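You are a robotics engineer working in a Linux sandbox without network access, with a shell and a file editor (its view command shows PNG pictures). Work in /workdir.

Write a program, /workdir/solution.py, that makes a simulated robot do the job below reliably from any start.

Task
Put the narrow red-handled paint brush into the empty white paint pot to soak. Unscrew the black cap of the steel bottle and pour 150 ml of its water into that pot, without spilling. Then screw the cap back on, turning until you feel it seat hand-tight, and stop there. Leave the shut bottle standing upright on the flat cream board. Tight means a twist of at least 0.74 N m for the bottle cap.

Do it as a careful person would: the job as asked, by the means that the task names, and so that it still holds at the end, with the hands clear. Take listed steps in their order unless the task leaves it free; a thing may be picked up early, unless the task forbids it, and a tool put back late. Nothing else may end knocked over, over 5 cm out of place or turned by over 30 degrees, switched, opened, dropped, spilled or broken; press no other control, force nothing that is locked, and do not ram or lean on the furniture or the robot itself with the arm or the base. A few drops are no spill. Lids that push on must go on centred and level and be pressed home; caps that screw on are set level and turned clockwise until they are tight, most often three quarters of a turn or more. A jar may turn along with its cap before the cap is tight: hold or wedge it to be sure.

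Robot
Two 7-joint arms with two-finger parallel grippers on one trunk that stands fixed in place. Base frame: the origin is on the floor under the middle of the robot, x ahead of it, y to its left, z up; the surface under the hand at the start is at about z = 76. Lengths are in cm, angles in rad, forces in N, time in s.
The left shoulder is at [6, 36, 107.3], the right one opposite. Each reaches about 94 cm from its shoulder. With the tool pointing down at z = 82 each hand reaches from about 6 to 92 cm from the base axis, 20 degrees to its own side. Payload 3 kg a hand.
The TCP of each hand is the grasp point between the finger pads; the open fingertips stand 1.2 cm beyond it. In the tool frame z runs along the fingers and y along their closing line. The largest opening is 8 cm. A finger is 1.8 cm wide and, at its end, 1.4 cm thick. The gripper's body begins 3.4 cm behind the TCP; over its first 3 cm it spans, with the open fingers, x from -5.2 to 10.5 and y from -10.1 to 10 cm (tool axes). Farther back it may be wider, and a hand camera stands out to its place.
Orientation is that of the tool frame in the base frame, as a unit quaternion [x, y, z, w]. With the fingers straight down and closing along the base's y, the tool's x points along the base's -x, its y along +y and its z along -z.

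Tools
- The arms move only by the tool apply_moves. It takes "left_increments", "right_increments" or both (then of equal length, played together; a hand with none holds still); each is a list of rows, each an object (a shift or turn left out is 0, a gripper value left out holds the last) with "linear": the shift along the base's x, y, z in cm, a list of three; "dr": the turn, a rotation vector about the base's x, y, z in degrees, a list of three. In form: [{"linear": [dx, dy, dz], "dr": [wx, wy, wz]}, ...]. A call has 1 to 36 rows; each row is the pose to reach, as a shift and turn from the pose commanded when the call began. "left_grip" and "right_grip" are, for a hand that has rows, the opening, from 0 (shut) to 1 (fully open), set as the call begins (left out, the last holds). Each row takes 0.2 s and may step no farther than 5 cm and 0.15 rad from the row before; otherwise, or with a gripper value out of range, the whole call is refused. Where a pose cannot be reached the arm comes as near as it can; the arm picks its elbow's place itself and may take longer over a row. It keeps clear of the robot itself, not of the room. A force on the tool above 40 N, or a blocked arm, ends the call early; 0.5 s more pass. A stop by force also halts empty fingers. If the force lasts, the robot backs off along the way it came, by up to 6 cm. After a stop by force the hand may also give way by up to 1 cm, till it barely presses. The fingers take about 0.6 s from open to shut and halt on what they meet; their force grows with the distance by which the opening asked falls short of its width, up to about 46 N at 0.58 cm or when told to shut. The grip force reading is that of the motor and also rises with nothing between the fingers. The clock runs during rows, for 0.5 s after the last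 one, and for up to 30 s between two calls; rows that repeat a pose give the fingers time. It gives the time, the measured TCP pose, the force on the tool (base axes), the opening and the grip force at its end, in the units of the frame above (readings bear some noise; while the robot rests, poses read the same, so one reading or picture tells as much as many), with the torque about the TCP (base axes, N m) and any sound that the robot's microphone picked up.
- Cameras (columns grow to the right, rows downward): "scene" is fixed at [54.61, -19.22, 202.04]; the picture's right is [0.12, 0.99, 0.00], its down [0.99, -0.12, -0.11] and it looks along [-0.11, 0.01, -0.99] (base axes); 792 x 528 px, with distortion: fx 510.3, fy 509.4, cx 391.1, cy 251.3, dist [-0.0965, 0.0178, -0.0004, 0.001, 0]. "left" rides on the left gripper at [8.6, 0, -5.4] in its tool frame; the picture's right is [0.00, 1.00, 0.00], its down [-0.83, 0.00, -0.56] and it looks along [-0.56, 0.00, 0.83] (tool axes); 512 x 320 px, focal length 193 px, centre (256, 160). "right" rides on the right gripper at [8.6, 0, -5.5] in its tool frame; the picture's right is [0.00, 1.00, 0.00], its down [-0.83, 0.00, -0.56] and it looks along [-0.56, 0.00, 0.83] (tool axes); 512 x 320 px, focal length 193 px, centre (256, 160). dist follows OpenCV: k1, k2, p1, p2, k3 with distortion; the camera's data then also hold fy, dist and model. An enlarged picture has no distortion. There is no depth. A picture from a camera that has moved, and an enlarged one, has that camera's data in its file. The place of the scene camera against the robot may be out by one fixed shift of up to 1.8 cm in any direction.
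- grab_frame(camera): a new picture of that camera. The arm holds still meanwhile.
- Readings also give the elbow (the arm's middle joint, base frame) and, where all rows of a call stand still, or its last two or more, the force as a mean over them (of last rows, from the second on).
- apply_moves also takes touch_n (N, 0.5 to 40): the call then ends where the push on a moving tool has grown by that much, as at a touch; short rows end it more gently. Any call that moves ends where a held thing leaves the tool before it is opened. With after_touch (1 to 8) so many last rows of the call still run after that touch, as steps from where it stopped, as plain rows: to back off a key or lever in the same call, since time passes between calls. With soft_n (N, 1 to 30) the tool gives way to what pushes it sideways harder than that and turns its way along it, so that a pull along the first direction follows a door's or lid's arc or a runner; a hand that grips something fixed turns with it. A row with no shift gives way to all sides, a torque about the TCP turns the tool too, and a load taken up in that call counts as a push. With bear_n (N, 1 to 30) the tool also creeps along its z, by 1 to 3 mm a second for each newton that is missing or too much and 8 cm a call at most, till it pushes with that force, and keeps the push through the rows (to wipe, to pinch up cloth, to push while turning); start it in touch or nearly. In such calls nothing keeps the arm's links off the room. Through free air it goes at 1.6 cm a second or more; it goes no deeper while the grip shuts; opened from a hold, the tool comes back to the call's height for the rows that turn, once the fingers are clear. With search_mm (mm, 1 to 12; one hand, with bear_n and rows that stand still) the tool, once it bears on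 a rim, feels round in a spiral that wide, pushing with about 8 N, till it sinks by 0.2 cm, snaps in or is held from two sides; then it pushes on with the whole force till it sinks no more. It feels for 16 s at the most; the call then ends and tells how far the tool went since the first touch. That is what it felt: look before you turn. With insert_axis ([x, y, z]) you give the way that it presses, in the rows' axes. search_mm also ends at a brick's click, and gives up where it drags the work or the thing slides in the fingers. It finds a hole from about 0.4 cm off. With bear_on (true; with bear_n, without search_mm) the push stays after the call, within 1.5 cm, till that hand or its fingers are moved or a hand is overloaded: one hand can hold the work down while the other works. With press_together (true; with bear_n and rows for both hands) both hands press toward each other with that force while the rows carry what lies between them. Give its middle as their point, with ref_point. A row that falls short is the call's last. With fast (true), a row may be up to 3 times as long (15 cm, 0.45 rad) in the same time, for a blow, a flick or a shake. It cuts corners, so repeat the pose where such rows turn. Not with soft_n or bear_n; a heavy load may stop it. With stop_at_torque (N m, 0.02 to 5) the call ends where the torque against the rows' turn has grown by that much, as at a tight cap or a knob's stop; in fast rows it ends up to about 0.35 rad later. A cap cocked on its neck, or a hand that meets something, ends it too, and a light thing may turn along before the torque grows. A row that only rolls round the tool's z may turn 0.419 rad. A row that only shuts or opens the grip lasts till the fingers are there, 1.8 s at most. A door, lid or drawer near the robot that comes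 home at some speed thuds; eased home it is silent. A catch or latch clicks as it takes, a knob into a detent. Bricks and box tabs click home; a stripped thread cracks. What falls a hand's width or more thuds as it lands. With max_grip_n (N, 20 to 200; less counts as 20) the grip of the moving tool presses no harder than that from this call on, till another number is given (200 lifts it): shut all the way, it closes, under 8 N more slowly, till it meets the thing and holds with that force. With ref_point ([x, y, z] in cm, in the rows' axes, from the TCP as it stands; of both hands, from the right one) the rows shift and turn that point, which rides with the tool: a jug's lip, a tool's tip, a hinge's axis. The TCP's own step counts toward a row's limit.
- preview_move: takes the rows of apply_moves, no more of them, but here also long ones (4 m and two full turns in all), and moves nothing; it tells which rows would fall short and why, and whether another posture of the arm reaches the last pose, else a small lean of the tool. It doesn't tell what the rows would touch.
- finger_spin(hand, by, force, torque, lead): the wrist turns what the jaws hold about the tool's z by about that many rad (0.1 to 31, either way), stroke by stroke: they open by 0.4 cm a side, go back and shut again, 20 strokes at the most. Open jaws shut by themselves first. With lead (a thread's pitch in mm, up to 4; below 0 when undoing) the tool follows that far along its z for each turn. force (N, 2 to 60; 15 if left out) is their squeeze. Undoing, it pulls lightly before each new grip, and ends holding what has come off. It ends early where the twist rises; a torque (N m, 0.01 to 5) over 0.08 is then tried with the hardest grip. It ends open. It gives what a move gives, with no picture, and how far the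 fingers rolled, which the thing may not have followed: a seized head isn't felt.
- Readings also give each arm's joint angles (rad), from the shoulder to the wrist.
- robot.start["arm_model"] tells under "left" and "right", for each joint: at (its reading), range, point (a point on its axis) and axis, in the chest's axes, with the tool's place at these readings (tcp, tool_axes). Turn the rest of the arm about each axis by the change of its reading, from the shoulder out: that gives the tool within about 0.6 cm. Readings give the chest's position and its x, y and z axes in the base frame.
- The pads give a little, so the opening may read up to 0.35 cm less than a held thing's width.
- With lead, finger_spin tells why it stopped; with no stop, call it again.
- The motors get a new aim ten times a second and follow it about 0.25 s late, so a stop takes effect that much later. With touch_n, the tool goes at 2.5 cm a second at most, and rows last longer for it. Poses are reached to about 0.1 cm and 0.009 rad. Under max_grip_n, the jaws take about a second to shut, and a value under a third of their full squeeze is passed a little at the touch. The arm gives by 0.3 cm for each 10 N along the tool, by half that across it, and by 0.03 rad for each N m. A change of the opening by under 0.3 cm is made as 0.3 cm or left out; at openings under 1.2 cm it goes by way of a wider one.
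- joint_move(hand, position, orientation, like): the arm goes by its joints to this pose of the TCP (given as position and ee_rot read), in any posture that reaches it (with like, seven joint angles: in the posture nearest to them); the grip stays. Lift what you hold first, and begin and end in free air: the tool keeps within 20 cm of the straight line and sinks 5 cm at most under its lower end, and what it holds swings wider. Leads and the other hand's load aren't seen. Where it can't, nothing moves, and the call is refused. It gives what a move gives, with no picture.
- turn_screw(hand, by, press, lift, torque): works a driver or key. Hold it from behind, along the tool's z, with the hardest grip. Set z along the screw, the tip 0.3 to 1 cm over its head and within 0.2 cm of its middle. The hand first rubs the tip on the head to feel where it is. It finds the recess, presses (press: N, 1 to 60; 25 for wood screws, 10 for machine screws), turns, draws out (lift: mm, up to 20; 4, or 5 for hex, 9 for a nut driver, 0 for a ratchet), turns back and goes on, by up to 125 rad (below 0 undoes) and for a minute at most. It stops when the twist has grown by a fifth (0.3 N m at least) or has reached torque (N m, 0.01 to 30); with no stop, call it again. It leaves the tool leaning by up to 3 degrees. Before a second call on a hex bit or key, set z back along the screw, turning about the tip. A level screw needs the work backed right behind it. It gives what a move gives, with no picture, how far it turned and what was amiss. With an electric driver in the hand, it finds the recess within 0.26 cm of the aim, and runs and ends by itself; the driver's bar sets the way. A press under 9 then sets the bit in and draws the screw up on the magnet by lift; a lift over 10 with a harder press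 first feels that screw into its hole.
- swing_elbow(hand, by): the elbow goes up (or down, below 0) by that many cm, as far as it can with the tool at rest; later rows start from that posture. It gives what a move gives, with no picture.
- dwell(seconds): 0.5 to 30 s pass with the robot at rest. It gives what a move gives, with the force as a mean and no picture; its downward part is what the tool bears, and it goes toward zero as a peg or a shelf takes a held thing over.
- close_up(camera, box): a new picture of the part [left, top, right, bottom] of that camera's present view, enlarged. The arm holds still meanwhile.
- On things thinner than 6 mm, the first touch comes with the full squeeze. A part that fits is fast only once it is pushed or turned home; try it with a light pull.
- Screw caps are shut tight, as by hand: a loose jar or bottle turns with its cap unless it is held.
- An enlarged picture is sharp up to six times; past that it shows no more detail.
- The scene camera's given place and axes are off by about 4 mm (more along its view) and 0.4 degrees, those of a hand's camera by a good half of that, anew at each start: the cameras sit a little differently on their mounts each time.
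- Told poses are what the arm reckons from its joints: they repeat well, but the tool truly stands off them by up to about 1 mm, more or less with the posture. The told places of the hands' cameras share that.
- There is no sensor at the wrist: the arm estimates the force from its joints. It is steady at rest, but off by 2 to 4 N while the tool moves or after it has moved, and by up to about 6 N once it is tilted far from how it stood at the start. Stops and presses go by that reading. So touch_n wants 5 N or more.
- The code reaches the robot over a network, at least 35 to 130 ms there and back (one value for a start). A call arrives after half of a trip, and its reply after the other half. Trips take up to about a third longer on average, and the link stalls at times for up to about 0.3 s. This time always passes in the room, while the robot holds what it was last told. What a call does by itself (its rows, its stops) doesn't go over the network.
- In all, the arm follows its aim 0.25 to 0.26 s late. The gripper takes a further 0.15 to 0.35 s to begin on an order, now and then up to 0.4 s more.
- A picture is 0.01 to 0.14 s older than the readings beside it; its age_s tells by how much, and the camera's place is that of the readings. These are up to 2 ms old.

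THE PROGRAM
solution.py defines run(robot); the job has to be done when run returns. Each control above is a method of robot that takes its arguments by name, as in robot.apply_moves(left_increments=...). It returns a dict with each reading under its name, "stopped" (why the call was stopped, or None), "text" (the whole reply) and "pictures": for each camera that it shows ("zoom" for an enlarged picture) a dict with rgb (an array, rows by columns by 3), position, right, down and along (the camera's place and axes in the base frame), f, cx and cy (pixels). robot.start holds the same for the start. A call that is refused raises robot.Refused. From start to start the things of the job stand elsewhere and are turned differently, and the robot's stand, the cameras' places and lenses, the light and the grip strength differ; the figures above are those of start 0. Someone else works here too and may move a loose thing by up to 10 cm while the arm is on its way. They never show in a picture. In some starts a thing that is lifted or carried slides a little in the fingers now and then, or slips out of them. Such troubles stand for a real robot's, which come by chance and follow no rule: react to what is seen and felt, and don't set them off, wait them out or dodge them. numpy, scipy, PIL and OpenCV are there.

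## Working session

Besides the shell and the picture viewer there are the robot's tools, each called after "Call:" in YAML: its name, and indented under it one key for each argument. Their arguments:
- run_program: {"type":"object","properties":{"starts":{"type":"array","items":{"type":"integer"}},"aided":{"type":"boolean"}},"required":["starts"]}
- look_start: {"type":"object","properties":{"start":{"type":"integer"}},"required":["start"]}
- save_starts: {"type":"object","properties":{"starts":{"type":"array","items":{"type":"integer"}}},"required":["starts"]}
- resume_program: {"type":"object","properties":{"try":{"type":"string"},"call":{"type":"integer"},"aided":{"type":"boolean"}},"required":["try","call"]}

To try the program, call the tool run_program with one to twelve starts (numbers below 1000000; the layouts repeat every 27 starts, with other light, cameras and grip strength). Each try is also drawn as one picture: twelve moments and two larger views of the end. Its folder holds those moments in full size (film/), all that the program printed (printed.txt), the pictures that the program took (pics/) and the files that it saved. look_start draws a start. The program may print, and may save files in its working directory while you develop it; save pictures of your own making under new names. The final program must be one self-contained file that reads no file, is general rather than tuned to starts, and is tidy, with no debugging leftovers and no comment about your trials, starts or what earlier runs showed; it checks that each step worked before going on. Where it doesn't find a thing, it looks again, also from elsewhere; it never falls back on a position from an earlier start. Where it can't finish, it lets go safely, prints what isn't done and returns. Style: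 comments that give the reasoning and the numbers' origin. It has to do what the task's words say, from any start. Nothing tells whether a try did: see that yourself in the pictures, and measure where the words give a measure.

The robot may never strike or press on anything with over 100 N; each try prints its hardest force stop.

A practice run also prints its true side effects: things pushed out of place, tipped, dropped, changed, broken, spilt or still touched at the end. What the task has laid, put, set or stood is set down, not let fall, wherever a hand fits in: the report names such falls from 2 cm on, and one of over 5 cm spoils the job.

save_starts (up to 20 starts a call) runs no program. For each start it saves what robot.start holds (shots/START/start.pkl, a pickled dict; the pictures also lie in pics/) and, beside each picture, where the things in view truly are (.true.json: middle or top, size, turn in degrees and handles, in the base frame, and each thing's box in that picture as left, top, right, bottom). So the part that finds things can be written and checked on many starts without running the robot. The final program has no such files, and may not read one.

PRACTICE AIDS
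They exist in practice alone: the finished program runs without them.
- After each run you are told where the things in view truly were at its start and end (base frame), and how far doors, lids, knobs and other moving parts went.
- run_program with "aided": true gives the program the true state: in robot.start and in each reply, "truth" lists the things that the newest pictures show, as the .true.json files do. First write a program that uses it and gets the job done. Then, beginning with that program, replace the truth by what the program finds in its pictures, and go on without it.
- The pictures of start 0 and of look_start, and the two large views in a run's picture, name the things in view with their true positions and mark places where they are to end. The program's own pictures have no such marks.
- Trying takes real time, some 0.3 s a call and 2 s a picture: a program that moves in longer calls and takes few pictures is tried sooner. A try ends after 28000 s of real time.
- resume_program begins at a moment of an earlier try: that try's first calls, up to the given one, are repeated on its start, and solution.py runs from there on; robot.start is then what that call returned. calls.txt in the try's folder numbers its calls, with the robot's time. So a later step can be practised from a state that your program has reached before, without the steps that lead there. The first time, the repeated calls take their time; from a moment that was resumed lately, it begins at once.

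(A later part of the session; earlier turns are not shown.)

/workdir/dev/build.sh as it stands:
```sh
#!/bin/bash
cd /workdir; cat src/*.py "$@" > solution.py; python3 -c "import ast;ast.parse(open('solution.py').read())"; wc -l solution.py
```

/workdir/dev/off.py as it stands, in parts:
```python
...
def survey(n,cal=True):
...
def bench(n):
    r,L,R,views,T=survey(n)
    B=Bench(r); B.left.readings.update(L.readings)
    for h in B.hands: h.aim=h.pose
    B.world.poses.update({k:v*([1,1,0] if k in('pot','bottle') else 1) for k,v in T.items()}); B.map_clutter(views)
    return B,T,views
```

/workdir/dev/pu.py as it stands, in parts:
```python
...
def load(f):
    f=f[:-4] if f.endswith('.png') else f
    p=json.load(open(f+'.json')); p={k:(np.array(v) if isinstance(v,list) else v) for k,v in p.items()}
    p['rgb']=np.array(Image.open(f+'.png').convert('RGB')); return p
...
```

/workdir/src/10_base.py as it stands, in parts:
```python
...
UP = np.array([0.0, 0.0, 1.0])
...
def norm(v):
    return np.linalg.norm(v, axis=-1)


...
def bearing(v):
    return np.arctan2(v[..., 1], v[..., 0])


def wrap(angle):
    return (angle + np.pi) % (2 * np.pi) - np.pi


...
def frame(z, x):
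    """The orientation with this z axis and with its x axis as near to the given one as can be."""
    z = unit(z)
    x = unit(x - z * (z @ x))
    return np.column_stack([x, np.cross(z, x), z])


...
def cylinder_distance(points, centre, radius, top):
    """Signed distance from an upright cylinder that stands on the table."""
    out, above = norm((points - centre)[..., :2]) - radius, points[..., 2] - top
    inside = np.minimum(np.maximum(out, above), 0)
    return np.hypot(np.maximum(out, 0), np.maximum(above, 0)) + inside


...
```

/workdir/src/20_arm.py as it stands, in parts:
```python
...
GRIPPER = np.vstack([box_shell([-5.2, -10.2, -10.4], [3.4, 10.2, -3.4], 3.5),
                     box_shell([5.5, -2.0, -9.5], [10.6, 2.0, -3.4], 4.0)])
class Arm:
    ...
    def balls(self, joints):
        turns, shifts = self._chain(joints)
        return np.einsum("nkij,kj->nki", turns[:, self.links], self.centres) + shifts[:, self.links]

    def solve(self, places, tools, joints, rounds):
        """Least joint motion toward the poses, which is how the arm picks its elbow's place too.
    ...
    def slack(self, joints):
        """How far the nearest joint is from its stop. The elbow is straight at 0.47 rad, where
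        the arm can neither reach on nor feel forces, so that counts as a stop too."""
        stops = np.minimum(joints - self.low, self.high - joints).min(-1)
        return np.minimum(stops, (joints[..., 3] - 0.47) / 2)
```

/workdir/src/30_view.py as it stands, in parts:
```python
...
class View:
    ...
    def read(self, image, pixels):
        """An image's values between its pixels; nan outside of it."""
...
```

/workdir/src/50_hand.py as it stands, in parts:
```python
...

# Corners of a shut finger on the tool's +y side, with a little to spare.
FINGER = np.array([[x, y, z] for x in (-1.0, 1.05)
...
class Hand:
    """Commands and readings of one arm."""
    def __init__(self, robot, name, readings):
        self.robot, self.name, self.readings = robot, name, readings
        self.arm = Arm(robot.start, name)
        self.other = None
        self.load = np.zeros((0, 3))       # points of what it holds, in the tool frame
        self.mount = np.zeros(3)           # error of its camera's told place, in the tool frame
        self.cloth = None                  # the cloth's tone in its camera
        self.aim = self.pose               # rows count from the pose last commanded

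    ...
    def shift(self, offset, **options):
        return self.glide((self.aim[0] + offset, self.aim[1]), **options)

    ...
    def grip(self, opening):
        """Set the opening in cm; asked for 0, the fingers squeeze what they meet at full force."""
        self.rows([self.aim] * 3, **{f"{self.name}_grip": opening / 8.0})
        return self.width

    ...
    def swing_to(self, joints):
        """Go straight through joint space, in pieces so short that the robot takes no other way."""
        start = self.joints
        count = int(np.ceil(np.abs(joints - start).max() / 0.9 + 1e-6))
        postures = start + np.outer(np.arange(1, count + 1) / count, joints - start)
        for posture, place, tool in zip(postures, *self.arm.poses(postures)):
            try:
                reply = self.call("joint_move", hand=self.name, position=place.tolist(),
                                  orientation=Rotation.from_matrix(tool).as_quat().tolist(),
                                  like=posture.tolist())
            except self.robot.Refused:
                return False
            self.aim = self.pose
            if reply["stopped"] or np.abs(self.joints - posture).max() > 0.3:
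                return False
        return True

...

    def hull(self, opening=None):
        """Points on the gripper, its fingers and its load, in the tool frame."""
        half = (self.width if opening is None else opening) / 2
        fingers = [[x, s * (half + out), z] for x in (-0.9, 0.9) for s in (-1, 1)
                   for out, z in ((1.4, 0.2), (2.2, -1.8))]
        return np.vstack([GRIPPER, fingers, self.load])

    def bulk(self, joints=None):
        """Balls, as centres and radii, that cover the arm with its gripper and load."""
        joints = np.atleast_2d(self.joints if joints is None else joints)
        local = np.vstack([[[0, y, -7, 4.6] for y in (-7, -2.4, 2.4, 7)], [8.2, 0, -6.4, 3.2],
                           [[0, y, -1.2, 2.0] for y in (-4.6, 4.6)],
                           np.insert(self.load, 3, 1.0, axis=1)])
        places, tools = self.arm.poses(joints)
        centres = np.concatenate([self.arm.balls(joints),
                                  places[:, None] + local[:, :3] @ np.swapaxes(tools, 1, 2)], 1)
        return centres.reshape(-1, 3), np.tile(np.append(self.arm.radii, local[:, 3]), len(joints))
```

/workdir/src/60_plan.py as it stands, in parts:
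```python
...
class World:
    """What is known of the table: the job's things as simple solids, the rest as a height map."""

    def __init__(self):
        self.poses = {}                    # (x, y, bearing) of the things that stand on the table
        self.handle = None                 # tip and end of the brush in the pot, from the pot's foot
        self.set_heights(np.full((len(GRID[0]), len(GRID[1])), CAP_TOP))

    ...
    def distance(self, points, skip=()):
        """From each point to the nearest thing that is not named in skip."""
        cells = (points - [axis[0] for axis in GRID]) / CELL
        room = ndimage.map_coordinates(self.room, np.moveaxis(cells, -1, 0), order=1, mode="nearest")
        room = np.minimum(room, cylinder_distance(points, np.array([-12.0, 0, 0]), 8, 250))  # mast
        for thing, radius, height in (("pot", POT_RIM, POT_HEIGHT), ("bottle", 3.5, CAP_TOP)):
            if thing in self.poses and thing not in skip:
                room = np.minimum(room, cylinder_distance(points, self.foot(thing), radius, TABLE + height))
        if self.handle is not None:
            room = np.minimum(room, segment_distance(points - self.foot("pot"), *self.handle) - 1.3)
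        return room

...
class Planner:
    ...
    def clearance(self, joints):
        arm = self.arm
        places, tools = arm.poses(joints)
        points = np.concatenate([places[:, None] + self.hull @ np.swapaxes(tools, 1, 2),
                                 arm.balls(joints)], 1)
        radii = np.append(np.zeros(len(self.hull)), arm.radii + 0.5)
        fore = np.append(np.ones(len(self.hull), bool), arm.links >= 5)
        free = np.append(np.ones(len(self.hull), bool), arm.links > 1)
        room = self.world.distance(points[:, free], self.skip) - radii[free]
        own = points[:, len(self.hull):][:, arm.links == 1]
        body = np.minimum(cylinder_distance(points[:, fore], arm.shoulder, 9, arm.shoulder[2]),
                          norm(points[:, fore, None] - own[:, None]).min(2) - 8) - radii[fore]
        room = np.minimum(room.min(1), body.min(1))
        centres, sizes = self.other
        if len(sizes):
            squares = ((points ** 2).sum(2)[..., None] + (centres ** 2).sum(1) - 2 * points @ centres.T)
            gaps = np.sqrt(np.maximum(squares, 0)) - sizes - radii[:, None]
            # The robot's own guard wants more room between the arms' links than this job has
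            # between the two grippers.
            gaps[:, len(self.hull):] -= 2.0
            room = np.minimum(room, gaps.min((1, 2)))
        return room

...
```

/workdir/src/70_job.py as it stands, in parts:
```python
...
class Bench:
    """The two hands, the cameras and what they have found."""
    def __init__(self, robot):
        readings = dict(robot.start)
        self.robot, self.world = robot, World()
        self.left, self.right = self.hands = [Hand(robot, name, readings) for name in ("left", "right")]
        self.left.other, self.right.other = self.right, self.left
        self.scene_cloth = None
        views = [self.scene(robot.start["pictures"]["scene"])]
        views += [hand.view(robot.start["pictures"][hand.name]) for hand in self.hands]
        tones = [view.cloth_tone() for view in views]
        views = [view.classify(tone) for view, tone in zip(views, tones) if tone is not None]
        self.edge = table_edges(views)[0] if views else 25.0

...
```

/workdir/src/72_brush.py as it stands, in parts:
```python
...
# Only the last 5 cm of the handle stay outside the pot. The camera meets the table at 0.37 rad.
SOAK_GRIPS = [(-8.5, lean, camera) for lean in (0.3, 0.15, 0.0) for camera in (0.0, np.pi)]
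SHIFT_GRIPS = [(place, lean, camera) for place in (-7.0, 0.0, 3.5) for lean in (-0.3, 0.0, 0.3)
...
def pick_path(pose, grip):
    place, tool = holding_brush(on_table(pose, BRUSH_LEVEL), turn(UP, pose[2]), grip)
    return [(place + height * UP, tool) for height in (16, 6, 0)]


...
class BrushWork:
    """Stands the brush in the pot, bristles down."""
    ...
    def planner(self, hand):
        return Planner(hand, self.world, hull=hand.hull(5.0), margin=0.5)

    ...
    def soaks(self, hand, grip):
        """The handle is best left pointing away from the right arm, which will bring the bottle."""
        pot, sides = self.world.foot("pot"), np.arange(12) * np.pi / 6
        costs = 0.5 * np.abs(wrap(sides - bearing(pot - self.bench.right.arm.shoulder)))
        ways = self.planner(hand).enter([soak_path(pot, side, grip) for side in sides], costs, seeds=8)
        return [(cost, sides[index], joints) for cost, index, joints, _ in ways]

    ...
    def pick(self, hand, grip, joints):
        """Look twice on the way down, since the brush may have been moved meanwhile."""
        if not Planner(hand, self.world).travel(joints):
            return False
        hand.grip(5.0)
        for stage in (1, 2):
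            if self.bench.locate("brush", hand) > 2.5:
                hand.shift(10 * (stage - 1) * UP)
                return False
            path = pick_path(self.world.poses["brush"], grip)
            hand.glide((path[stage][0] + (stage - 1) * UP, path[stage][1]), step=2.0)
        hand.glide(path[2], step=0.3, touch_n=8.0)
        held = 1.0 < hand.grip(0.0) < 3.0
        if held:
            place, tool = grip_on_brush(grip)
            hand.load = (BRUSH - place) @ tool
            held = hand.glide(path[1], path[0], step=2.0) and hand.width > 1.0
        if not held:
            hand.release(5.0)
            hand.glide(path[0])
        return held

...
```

```bash
cd /workdir; cat >> dev/off.py <<'E'
def why(P,path,seeds=24):
    arm=P.arm; rnd=np.random.default_rng(0); out=[]
    for place,tool in path:
        j=rnd.uniform([-0.5,-0.3,-0.7,1.4,-2.2,0.4,-3.2],[0.5,0.8,0.7,2.5,2.2,1.9,1.7],(seeds,7)); j[:,0]-=arm.side*bearing(place-arm.shoulder)+0.8*j[:,2]
        j,e=arm.solve(np.tile(place,(seeds,1)),np.tile(tool,(seeds,1,1)),j,25); ok=(e<0.01)
        if not ok.any(): out.append('unreach'); continue
        j=j[ok]; k=np.argmax(np.minimum(arm.slack(j)*10,P.clearance(j))); j=j[k:k+1]
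        pts=place+P.hull@tool.T; w=P.world.distance(pts,P.skip); b=arm.balls(j)[0]; wb=(P.world.distance(b,P.skip)-arm.radii)[arm.links>1]
        out.append(f'[sl{arm.slack(j)[0]:.2f} c{P.clearance(j)[0]:.1f} hull{w.min():.1f}@{pts[w.argmin()].round().astype(int).tolist()} arm{wb.min():.1f}]')
    return ' '.join(out)
E
cat > /tmp/a.py <<'E'
exec(open('/workdir/dev/off.py').read())
for n in (1,3,11,12,13,16,23):
    B,T,views=bench(n); w=BrushWork(B)
    for h in B.hands:
        print(n,h.name[0],why(w.planner(h),pick_path(T['brush'],(-8.5,0,0.))[2:]),why(w.planner(h),pick_path(T['brush'],(-8.5,0.3,np.pi))[2:]),len(w.soaks(h,(-8.5,0,0.))),len(w.soaks(h,(-8.5,0.3,np.pi))))
E
python3 /tmp/a.py
```

```text
1 l [sl0.10 c1.3 hull1.3@[27, 34, 77] arm9.7] [sl0.20 c1.2 hull1.2@[35, 33, 77] arm9.3] 40 40
1 r [sl0.40 c1.3 hull1.3@[27, 34, 77] arm1.9] [sl0.10 c1.2 hull1.2@[35, 33, 77] arm9.3] 0 0
3 l [sl0.13 c0.4 hull1.3@[27, 33, 77] arm9.7] [sl0.00 c-1.3 hull1.2@[26, 41, 77] arm9.3] 40 38
3 r [sl0.33 c1.3 hull1.3@[27, 33, 77] arm6.9] [sl0.31 c-0.0 hull1.2@[26, 41, 77] arm0.9] 35 40
11 l [sl0.17 c1.3 hull1.3@[32, 34, 77] arm9.7] [sl0.20 c1.2 hull1.2@[39, 39, 77] arm9.3] 30 29
11 r [sl0.03 c1.3 hull1.3@[32, 34, 77] arm9.7] unreach 31 35
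12 l [sl0.14 c0.4 hull1.3@[34, 13, 77] arm0.9] [sl0.25 c-0.4 hull-0.4@[30, 4, 86] arm0.4] 40 39
12 r [sl0.82 c0.4 hull1.3@[34, 13, 77] arm0.9] [sl0.00 c-0.3 hull-0.4@[30, 4, 86] arm0.4] 2 0
13 l [sl0.00 c-1.4 hull-1.4@[40, 25, 84] arm3.7] [sl0.01 c-1.4 hull-1.4@[40, 25, 82] arm2.6] 40 40
13 r [sl0.46 c-1.4 hull-1.4@[40, 25, 84] arm3.7] [sl0.22 c-1.4 hull-1.4@[40, 25, 82] arm2.6] 8 1
16 l [sl0.10 c1.3 hull1.3@[27, 43, 77] arm8.3] [sl0.12 c1.2 hull1.2@[30, 50, 77] arm9.1] 40 40
16 r unreach unreach 30 22
23 l [sl0.77 c-1.2 hull0.8@[54, 44, 88] arm-0.7] [sl0.81 c0.0 hull0.0@[60, 44, 86] arm1.2] 40 40
23 r unreach unreach 40 36
```

```bash
cd /workdir; python3 - <<'E'
s=open('src/72_brush.py').read()
s=s.replace("for height in (16, 6, 0)]","for height in (11, 5, 0)]").replace("for lean in (0.3, 0.15, 0.0) for","for lean in (0.3, 0.15, 0.0, -0.15) for")
s=s.replace("hand.shift(10 * (stage - 1) * UP)","hand.shift(6 * (stage - 1) * UP)")
open('src/72_brush.py','w').write(s)
E
cat > dev/log.py <<'E'
# ---- dev logging (goes to log.txt in the run folder)
import pickle,time as _time
_F=[None]
def LOG(*a):
    if _F[0] is None: _F[0]=open('log.txt','w')
    print(*a,file=_F[0],flush=True)
np.set_printoptions(precision=2,suppress=True,linewidth=200)
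_call=Hand.call
_N=[0]; TRUE={}
_NAMES=dict(pot='paint pot',bottle='steel bottle',board='sample board',brush='narrow paint brush',cap='bottle cap')
def _logged(self,control,**a):
    try: r=_call(self,control,**a)
    except self.robot.Refused as e:
        _N[0]+=1; LOG('REFUSED',control,self.name,e); raise
    _N[0]+=1; h=self.name
    TRUE.update({t['name']:t for t in r.get('truth',[])})
    if control not in('grab_frame','close_up'):
        extra=[l for l in r['text'].split('\n') if not l.startswith(('left_','right_','chest','time','left joints','right joints','stops so far'))]
        opt={k:v for k,v in a.items() if k not in('position','orientation','like','hand') and 'increments' not in k}
        LOG(f"#{_N[0]} {control[:5]} t{r.get('time')} {h[0]}",r.get(h+'_position'),'F',r.get(h+'_ft_force'),'M',r.get(h+'_moment'),'w',r.get(h+'_grip_width'),'q',np.round(r.get(h+'_joint angles'),2).tolist(),opt or '',*(extra and ['!!']+extra))
    else: LOG(f"#{_N[0]} pic {a.get('camera')}")
    return r
Hand.call=_logged
_find=find
def find(thing,views,near=None):
    p,s=_find(thing,views,near); t=TRUE.get(_NAMES[thing])
    LOG('  find',thing,len(views),p,round(s,2),*(['err',p[:2]-t['centre'][:2],round(np.degrees(wrap(p[2]-np.radians(t['yaw']))),1) if thing=='brush' else ''] if t and p is not None else []))
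    return p,s
def _trace(cls,*names):
    for n in names:
        def mk(f,n=n):
            def g(*a,**k):
                t=_time.process_time(); r=f(*a,**k); s=repr(r).replace('\n',' ').replace('array','').replace('np.float64','').replace('  ',' ')
                LOG(f'  <{n} {_time.process_time()-t:.1f}s',s[:170]); return r
            return g
        if isinstance(cls,dict): cls[n]=mk(cls[n])
        else: setattr(cls,n,mk(getattr(cls,n)))
Hand.__repr__=lambda s:s.name
_trace(globals(),'camera_error','find_leaning_brush','table_edges')
_trace(BrushWork,'plan','pick','put_in','lay_down')
def save_state(B,name):
    pickle.dump(dict(n=_N[0],world=B.world,edge=B.edge,scene=B.scene_cloth,hands=[{k:v for k,v in vars(h).items() if k not in('robot','other','readings','arm')} for h in B.hands]) | {'world':vars(B.world)},open(name+'.pkl','wb')); LOG('STATE',name,_N[0])
E
cat > dev/t1.py <<'E'
def run(robot):
    B=Bench(robot)
    try:
        B.survey(["pot","bottle","board","brush"]); BrushWork(B).run(); save_state(B,'brush')
    except GiveUp as e: print('GIVEUP',e)
E
dev/build.sh dev/log.py dev/t1.py
```

```text
1231 solution.py
```

Call:
run_program:
  starts: [5,2]
  aided: true

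```text
start 5: the program ran to its end; ended at 330 s after 272 calls; force stops 0; side effects: none; picture: runs/015_start5/film.png
truly, at the start (base frame, cm): narrow paint brush middle [29.8, -1.5, 76.7], turned 7.0 degrees; paint pot middle [55.5, 13.8, 82.0], turned -60.0 degrees; steel bottle middle [49.5, -14.0, 87.9], turned 73.0 degrees; sample board middle [43.8, -36.6, 76.6], turned -110.0 degrees; bottle cap middle [49.7, -13.4, 100.5], turned 73.0 degrees
truly, at the end (base frame, cm): narrow paint brush middle [47.9, 0.0, 76.7], turned 0.0 degrees; paint pot middle [55.5, 13.8, 82.0], turned -60.0 degrees; steel bottle middle [49.5, -14.0, 87.9], turned 73.0 degrees; sample board middle [43.8, -36.6, 76.6], turned -110.0 degrees; bottle cap middle [49.7, -13.4, 100.5], turned 73.0 degrees
GIVEUP the brush does not stay in the pot

start 2: the program ran to its end; ended at 316 s after 249 calls; force stops 0; side effects: none; picture: runs/015_start2/film.png
truly, at the start (base frame, cm): narrow paint brush middle [46.7, 30.7, 76.7], turned -146.0 degrees; paint pot middle [47.4, 7.8, 82.0], turned 4.0 degrees; steel bottle middle [25.3, -7.7, 87.9], turned 32.0 degrees; sample board middle [50.0, -30.4, 76.6], turned 110.0 degrees; tin lid middle [54.0, 48.0, 88.8], turned -75.0 degrees; bottle cap middle [25.8, -7.4, 100.5], turned 32.0 degrees; wide paint brush middle [77.5, 24.6, 76.7], turned -86.0 degrees; navy paint tin middle [54.0, 48.0, 82.2], turned -75.0 degrees; lid middle [71.0, 49.0, 84.8], turned -80.0 degrees
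truly, at the end (base frame, cm): narrow paint brush middle [61.3, 32.0, 76.7], turned 0.0 degrees; paint pot middle [47.4, 7.8, 82.0], turned 4.0 degrees; steel bottle middle [25.3, -7.7, 87.9], turned 32.0 degrees; sample board middle [50.0, -30.4, 76.6], turned 110.0 degrees; bottle cap middle [25.8, -7.4, 100.5], turned 32.0 degrees
truly, parts that move: pole grip slides from 0 (shut) to 360 (open) mm: -0 at the start, -0 to -0 on the way, -0 at the end; pole locking collar turns from 0 (shut) to 90 (open) degrees: 0 at the start, 0 to 0 on the way, 0 at the end
GIVEUP the brush does not stay in the pot
```

```bash
cd /workdir; head -48 runs/015_start5/log.txt | cut -c1-230
```

```text
  <table_edges 0.0s ((19.0), (105.0))
#1 joint t2.4 l [30.99, 27.28, 127.83] F [1.9, 1.0, 1.0] M [0.0, 0.24, -0.12] w 8.0 q [0.28, -0.85, -0.07, 2.26, 0.17, 1.77, 0.32] 
#2 joint t3.8 r [31.02, -35.24, 127.74] F [-0.4, 2.0, -0.4] M [0.01, 0.03, 0.0] w 8.0 q [0.06, -0.85, -0.11, 2.26, 0.12, 1.83, 0.07] 
#3 pic left
  <camera_error 0.2s (([ 0.08, -0.12, -0.2 ]), np.float32(0.6472235))
#4 pic right
  <camera_error 0.2s (([ 0.1, -0.2, -0.1]), np.float32(0.5118856))
#5 pic scene
  find pot 3 [55.27 13.52  0.  ] 0.84 err [-0.23 -0.28] 
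  find bottle 3 [ 49.67 -14.15   0.  ] 0.81 err [ 0.17 -0.15] 
  find board 3 [ 43.56 -36.78   1.22] 0.9 err [-0.24 -0.18] 
  find brush 3 [29.58 -1.67  0.13] 0.88 err [-0.22 -0.17] 0.4
  <table_edges 0.0s ((19.0), (105.0))
  <plan 1.2s (left, (-8.5, 0.0, 0.0), ([ 1.07, -0.03, 0.12, 2.68, 0.01, 0.49, 1.32]))
#6 joint t10.3 l [36.0, 8.79, 108.8] F [0.7, 0.2, 0.5] M [0.13, 0.18, -0.08] w 8.0 q [0.65, -0.44, 0.05, 2.47, 0.1, 1.13, 0.81] 
#7 joint t11.9 l [21.11, -2.81, 88.48] F [1.1, 0.4, 1.1] M [0.07, 0.19, 0.0] w 8.0 q [1.02, -0.03, 0.18, 2.67, 0.01, 0.49, 1.32] 
#8 apply t13.5 l [21.13, -2.81, 88.47] F [1.2, 0.4, 1.2] M [0.07, 0.23, 0.02] w 5.0 q [1.02, -0.03, 0.18, 2.67, 0.01, 0.49, 1.32] {'left_grip': 0.625}
#9 pic left
  find brush 1 [29.66 -1.55  0.12] 0.91 err [-0.14 -0.05] -0.4
#10 apply t14.9 l [21.23, -2.43, 82.51] F [0.2, -0.3, 0.7] M [0.15, 0.06, -0.02] w 5.0 q [1.01, 0.16, 0.17, 2.68, -0.08, 0.31, 1.37] 
#11 pic left
  find brush 1 [29.65 -1.55  0.12] 0.85 err [-0.15 -0.05] -0.2
#12 apply t16.4 l [21.25, -2.52, 78.47] F [0.5, -0.3, 0.3] M [0.0, 0.18, 0.03] w 5.0 q [1.05, 0.3, 0.11, 2.65, -0.15, 0.2, 1.43] 
#13 apply t17.8 l [21.28, -2.52, 77.52] F [0.1, -1.0, 1.0] M [0.16, 0.14, -0.01] w 5.0 q [1.06, 0.33, 0.1, 2.64, -0.17, 0.18, 1.44] {'touch_n': 8.0}
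#14 apply t19.6 l [21.29, -2.52, 77.53] F [0.0, -1.0, 1.1] M [0.16, 0.15, 0.02] w 1.71 q [1.06, 0.33, 0.1, 2.64, -0.17, 0.18, 1.44] {'left_grip': 0.0}
#15 apply t21.4 l [21.27, -2.52, 88.5] F [-0.2, -0.5, -1.3] M [0.18, 0.16, -0.05] w 1.71 q [0.99, -0.03, 0.21, 2.68, 0.02, 0.5, 1.3] 
  <pick 0.4s True
  <put_in 0.1s False
#16 joint t23.0 l [39.13, 0.05, 88.46] F [0.6, -0.4, 0.2] M [0.03, 0.31, -0.05] w 1.71 q [0.78, 0.15, 0.05, 2.44, -0.02, 0.56, 0.84] 
#17 apply t24.8 l [38.97, -0.11, 79.54] F [0.8, -0.1, 0.2] M [0.1, 0.3, -0.08] w 1.71 q [0.78, 0.38, 0.04, 2.42, -0.04, 0.35, 0.86] 
#18 apply t28.2 l [38.96, -0.08, 77.54] F [0.3, -0.4, -0.6] M [0.14, 0.15, 0.04] w 1.71 q [0.78, 0.44, 0.04, 2.4, -0.05, 0.3, 0.86] {'touch_n': 6.0}
#19 apply t29.8 l [38.98, -0.08, 77.53] F [0.3, -0.3, -0.1] M [0.16, 0.13, -0.01] w 5.0 q [0.78, 0.44, 0.04, 2.4, -0.05, 0.3, 0.86] {'left_grip': 0.625}
#20 apply t31.1 l [38.92, -0.04, 88.57] F [2.3, -1.5, 0.7] M [0.2, 0.33, -0.15] w 5.0 q [0.76, 0.14, 0.07, 2.44, -0.02, 0.56, 0.84] 
  <lay_down 0.1s True
#21 apply t32.7 l [38.92, -0.04, 88.57] F [2.2, -1.3, 0.9] M [0.16, 0.3, -0.16] w 8.0 q [0.76, 0.14, 0.07, 2.44, -0.02, 0.56, 0.84] {'left_grip': 1.0}
#22 joint t33.9 l [34.54, 5.18, 89.11] F [1.7, -1.0, 0.7] M [0.03, 0.19, -0.03] w 8.0 q [0.72, 0.04, 0.08, 2.5, 0.09, 0.81, 0.67] 
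#23 joint t35.8 l [32.02, 21.48, 117.08] F [1.4, 0.0, 0.7] M [0.0, 0.08, -0.11] w 8.0 q [0.38, -0.68, 0.0, 2.41, 0.18, 1.65, 0.36] 
#24 joint t37.6 l [31.04, 27.24, 127.86] F [2.6, 1.0, 0.9] M [0.0, 0.25, -0.22] w 8.0 q [0.37, -0.85, -0.12, 2.26, 0.13, 1.76, 0.37] 
#25 apply t38.8 r [31.04, -35.22, 127.77] F [-0.2, -0.2, -0.4] M [0.14, 0.02, -0.11] w 8.0 q [0.06, -0.85, -0.11, 2.25, 0.12, 1.83, 0.07] {'right_grip': 1.0}
#26 joint t39.9 r [31.04, -35.22, 127.77] F [0.0, -0.2, -0.3] M [0.13, 0.04, -0.11] w 8.0 q [0.06, -0.85, -0.11, 2.25, 0.12, 1.83, 0.07] 
#27 pic left
#28 pic right
#29 pic scene
  find pot 3 [55.25 13.47  0.  ] 0.85 err [-0.25 -0.33] 
  <find_leaning_brush 0.1s (([[50.42, 12.31, 76.9 ],    [65.21, 13.12, 92.76]]), (0.0))
#30 joint t41.4 l [31.04, 27.24, 127.86] F [2.5, 1.0, 1.0] M [0.01, 0.24, -0.22] w 8.0 q [0.37, -0.85, -0.12, 2.26, 0.13, 1.76, 0.37] 
#31 joint t42.2 r [31.04, -35.22, 127.77] F [-0.1, -0.4, -0.4] M [0.16, 0.03, -0.11] w 8.0 q [0.06, -0.85, -0.11, 2.25, 0.12, 1.83, 0.07] 
#32 pic left
```

```bash
cd /workdir; python3 - <<'E'
s=open('src/50_hand.py').read()
s=s.replace('''    def hull(self, opening=None):
        """Points on the gripper, its fingers and its load, in the tool frame."""''','''    def hull(self, opening=None, load=None):
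        """Points on the gripper, its fingers and its load, in the tool frame."""''')
s=s.replace("return np.vstack([GRIPPER, fingers, self.load])","return np.vstack([GRIPPER, fingers, self.load if load is None else load])")
s=s.replace("self.load = np.zeros((0, 3))       #","self.load = NOTHING                #").replace("""        self.load = np.zeros((0, 3))
        self.grip(opening)""","""        self.load = NOTHING
        if abs(self.width - opening) > 0.2:
            self.grip(opening)""")
s=s.replace("count = int(np.ceil(np.abs(joints - start).max() / 0.9 + 1e-6))","count = int(np.ceil((np.abs(joints - start).max() - 0.02) / 0.9))\n        if not count:\n            return True")
s=s.replace("# Corners of a shut finger","NOTHING = np.zeros((0, 3))\n# Corners of a shut finger")
s=s.replace('''    def bulk(self, joints=None):
        """Balls, as centres and radii, that cover the arm with its gripper and load."""''','''    def bulk(self, joints=None, load=None):
        """Balls, as centres and radii, that cover the arm with its gripper and load."""''').replace("np.insert(self.load, 3, 1.0, axis=1)])","np.insert(self.load if load is None else load, 3, 0.5, axis=1)])")
open('src/50_hand.py','w').write(s)
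s=open('src/72_brush.py').read()
s=s.replace("hull=hand.hull(5.0)","hull=hand.hull(5.0, NOTHING)")
open('src/72_brush.py','w').write(s)
s=open('src/60_plan.py').read()
s=s.replace("""        room = np.minimum(room, cylinder_distance(points, np.array([-12.0, 0, 0]), 8, 250))  # mast
""","""        for column, radius, top in self.columns:
            room = np.minimum(room, cylinder_distance(points, column, radius, top))
""").replace("""    def __init__(self):
        self.poses""","""    def __init__(self, shoulders):
        self.columns = [(shoulder, 9, shoulder[2]) for shoulder in shoulders]       # the arms' feet
        self.columns += [(np.array([-12.0, 0, 0]), 8, 250)]                         # the mast
        self.poses""")
s=s.replace("""        body = np.minimum(cylinder_distance(points[:, fore], arm.shoulder, 9, arm.shoulder[2]),
                          norm(points[:, fore, None] - own[:, None]).min(2) - 8) - radii[fore]
""","""        body = norm(points[:, fore, None] - own[:, None]).min(2) - 7.5 - radii[fore]
""")
open('src/60_plan.py','w').write(s)
s=open('src/70_job.py').read()
s=s.replace("        self.robot, self.world = robot, World()\n","").replace("        self.scene_cloth = None\n","        self.world = World([hand.arm.shoulder for hand in self.hands])\n        self.scene_cloth = None\n")
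open('src/70_job.py','w').write(s)
E
dev/build.sh dev/log.py dev/t1.py
cat > /tmp/v.py <<'E'
import numpy as np
# volume that stays in the bottle for each tilt
def table(wall):
    z=np.arange(0.3,23.8,0.05); r=np.interp(z,[0,17.5,19.5,23.8],[3.28-wall,3.28-wall,1.85,1.85]); out=[]
    for th in range(40,101,5):
        t=np.radians(th); u=1.85-(23.8-z)*np.cos(t)/np.sin(t)   # water where u_side>u
        c=np.clip(u/r,-1,1); out.append(round(((np.arccos(c)-c*np.sqrt(1-c*c))*r*r).sum()*0.05))
    return out
print(list(range(40,101,5))); print(table(0.1)); print(table(0.3))
E
python3 /tmp/v.py
```

```text
1237 solution.py
[40, 45, 50, 55, 60, 65, 70, 75, 80, 85, 90, 95, 100]
[617, 614, 610, 603, 589, 568, 535, 479, 369, 223, 87, 9, 0]
[547, 544, 540, 534, 522, 504, 475, 426, 329, 192, 66, 4, 0]
```

Call:
run_program:
  starts: [5,2]
  aided: true

```text
start 5: the program ran to its end; ended at 48 s after 32 calls; force stops 0; side effects: none; picture: runs/016_start5/film.png
truly, at the start (base frame, cm): narrow paint brush middle [29.8, -1.5, 76.7], turned 7.0 degrees; paint pot middle [55.5, 13.8, 82.0], turned -60.0 degrees; steel bottle middle [49.5, -14.0, 87.9], turned 73.0 degrees; sample board middle [43.8, -36.6, 76.6], turned -110.0 degrees; bottle cap middle [49.7, -13.4, 100.5], turned 73.0 degrees
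truly, at the end (base frame, cm): narrow paint brush middle [56.4, 15.8, 84.6], turned -120.0 degrees; paint pot middle [55.5, 13.7, 82.0], turned -60.0 degrees; steel bottle middle [49.5, -14.0, 87.9], turned 73.0 degrees; sample board middle [43.8, -36.6, 76.6], turned -110.0 degrees; bottle cap middle [49.7, -13.4, 100.5], turned 73.0 degrees
truly, parts that move: pole grip slides from 0 (shut) to 360 (open) mm: -0 at the start, -0 to -0 on the way, -0 at the end

start 2: the program ran to its end; ended at 88 s after 60 calls; force stops 0; side effects: none; picture: runs/016_start2/film.png
truly, at the start (base frame, cm): narrow paint brush middle [46.7, 30.7, 76.7], turned -146.0 degrees; paint pot middle [47.4, 7.8, 82.0], turned 4.0 degrees; steel bottle middle [25.3, -7.7, 87.9], turned 32.0 degrees; sample board middle [50.0, -30.4, 76.6], turned 110.0 degrees; tin lid middle [54.0, 48.0, 88.8], turned -75.0 degrees; bottle cap middle [25.8, -7.4, 100.5], turned 32.0 degrees; wide paint brush middle [77.5, 24.6, 76.7], turned -86.0 degrees; navy paint tin middle [54.0, 48.0, 82.2], turned -75.0 degrees; lid middle [71.0, 49.0, 84.8], turned -80.0 degrees
truly, at the end (base frame, cm): narrow paint brush middle [48.7, 9.6, 84.6], turned -119.0 degrees; paint pot middle [47.4, 7.8, 82.0], turned 4.0 degrees; steel bottle middle [25.3, -7.7, 87.9], turned 32.0 degrees; sample board middle [50.0, -30.4, 76.6], turned 110.0 degrees; bottle cap middle [25.8, -7.4, 100.5], turned 32.0 degrees
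truly, parts that move: pole grip slides from 0 (shut) to 360 (open) mm: -0 at the start, -0 to -0 on the way, -0 at the end; pole locking collar turns from 0 (shut) to 90 (open) degrees: 0 at the start, 0 to 0 on the way, 0 at the end
```

```bash
cd /workdir; sed -n '28,70p' runs/016_start5/log.txt | cut -c1-200 | grep -v pic; grep -E '^  <|!!' runs/016_start2/log.txt | cut -c1-200
```

```text
#16 joint t22.3 l [32.02, -1.73, 99.18] F [1.8, -1.3, -0.5] M [0.13, 0.34, 0.0] w 1.72 q [0.78, -0.17, 0.2, 2.49, -0.0, 0.8, 0.89] 
#17 joint t24.2 l [46.06, 7.02, 106.84] F [0.4, -1.7, -0.8] M [0.29, 0.22, -0.09] w 1.72 q [0.66, -0.16, 0.07, 2.27, -0.39, 1.05, 0.08] 
#18 joint t26.1 l [57.4, 22.7, 117.86] F [0.7, -1.4, -1.1] M [0.24, 0.24, 0.15] w 1.72 q [0.53, -0.13, -0.04, 2.05, -0.77, 1.31, -0.74] 
#19 joint t27.4 l [59.13, 20.18, 107.81] F [0.2, -1.7, -1.5] M [0.33, 0.22, 0.1] w 1.72 q [0.55, 0.05, -0.01, 2.12, -0.99, 1.23, -1.08] 
  find pot 1 [70.98 12.09  0.  ] 0.21 err [15.48 -1.71] 
  find pot 2 [55.07 13.16  0.  ] 0.55 err [-0.43 -0.64] 
#22 apply t28.6 l [58.85, 19.86, 107.79] F [0.9, -1.8, -1.7] M [0.38, 0.28, 0.05] w 1.72 q [0.55, 0.04, -0.0, 2.12, -0.98, 1.24, -1.07] 
#23 apply t34.4 l [58.93, 19.89, 94.81] F [1.0, -2.4, 0.0] M [0.29, 0.21, 0.18] w 1.72 q [0.65, 0.26, -0.13, 2.17, -1.07, 1.06, -0.84] {'touch_n': 6.0}
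#24 apply t37.7 l [58.89, 19.89, 92.85] F [1.6, -0.8, 1.3] M [0.21, 0.38, 0.18] w 1.72 q [0.65, 0.3, -0.13, 2.17, -1.08, 1.04, -0.81] {'touch_n': 6.0}
#25 apply t39.3 l [58.87, 19.85, 92.78] F [1.5, -1.4, -0.4] M [0.31, 0.33, 0.23] w 4.52 q [0.65, 0.3, -0.13, 2.17, -1.09, 1.04, -0.8] {'left_grip': 0.5625}
#26 apply t42.3 l [56.12, 15.1, 107.1] F [1.1, -1.2, -0.8] M [0.3, 0.25, 0.01] w 4.52 q [0.71, 0.07, -0.05, 2.1, -0.94, 1.31, -1.01] 
  <put_in 0.4s True
#27 apply t43.9 l [56.08, 15.12, 107.13] F [1.2, -1.1, -0.6] M [0.31, 0.27, 0.05] w 8.0 q [0.71, 0.07, -0.05, 2.1, -0.94, 1.31, -1.01] {'left_grip': 1.0}
#28 joint t45.5 l [45.52, 26.72, 118.44] F [0.5, -2.4, -0.5] M [0.38, 0.11, 0.05] w 8.0 q [0.43, -0.38, -0.02, 2.18, -0.36, 1.54, -0.38] 
#29 joint t47.1 l [31.02, 27.25, 127.81] F [1.6, 0.6, 1.1] M [0.03, 0.2, -0.17] w 8.0 q [0.17, -0.84, -0.01, 2.26, 0.21, 1.78, 0.26] 
  find pot 3 [55.14 13.34  0.  ] 0.82 err [-0.36 -0.36] 
  <find_leaning_brush 0.1s (([[52.37, 9.3 , 76.9 ],    [51.28, 7.71, 98.51]]), (0.9705882352941176))
STATE brush 32
  <table_edges 0.0s ((18.0), (106.0))
  <camera_error 0.2s (([ 0.56, -0.16, -0.74]), np.float32(0.56111515))
  <camera_error 0.2s (([-0.04, 0.34, 0.38]), np.float32(0.5507827))
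  <table_edges 0.0s ((18.0), (106.0))
  <plan 0.1s None
  <pick 0.4s True
  <plan 1.0s (left, (-8.5, 0.15, 0.0), ([ 0.23, 0.16, -0.02, 2.44, -0.27, 0.47, 1.23]))
  <lay_down 1.3s True
  <find_leaning_brush 0.1s (([[43.43, 10.49, 76.9 ],    [52.69, 15.03, 96. ]]), (0.25))
  <table_edges 0.0s ((18.0), (106.0))
  <plan 1.2s (left, (-8.5, 0.15, 0.0), ([ 0.23, 0.17, -0.03, 2.43, -0.26, 0.47, 1.2 ]))
  <pick 0.3s True
  <put_in 0.4s True
  <find_leaning_brush 0.1s (([[44.52, 3.3 , 76.9 ],    [52.02, 16.18, 92.67]]), (0.9802814411848564))
```

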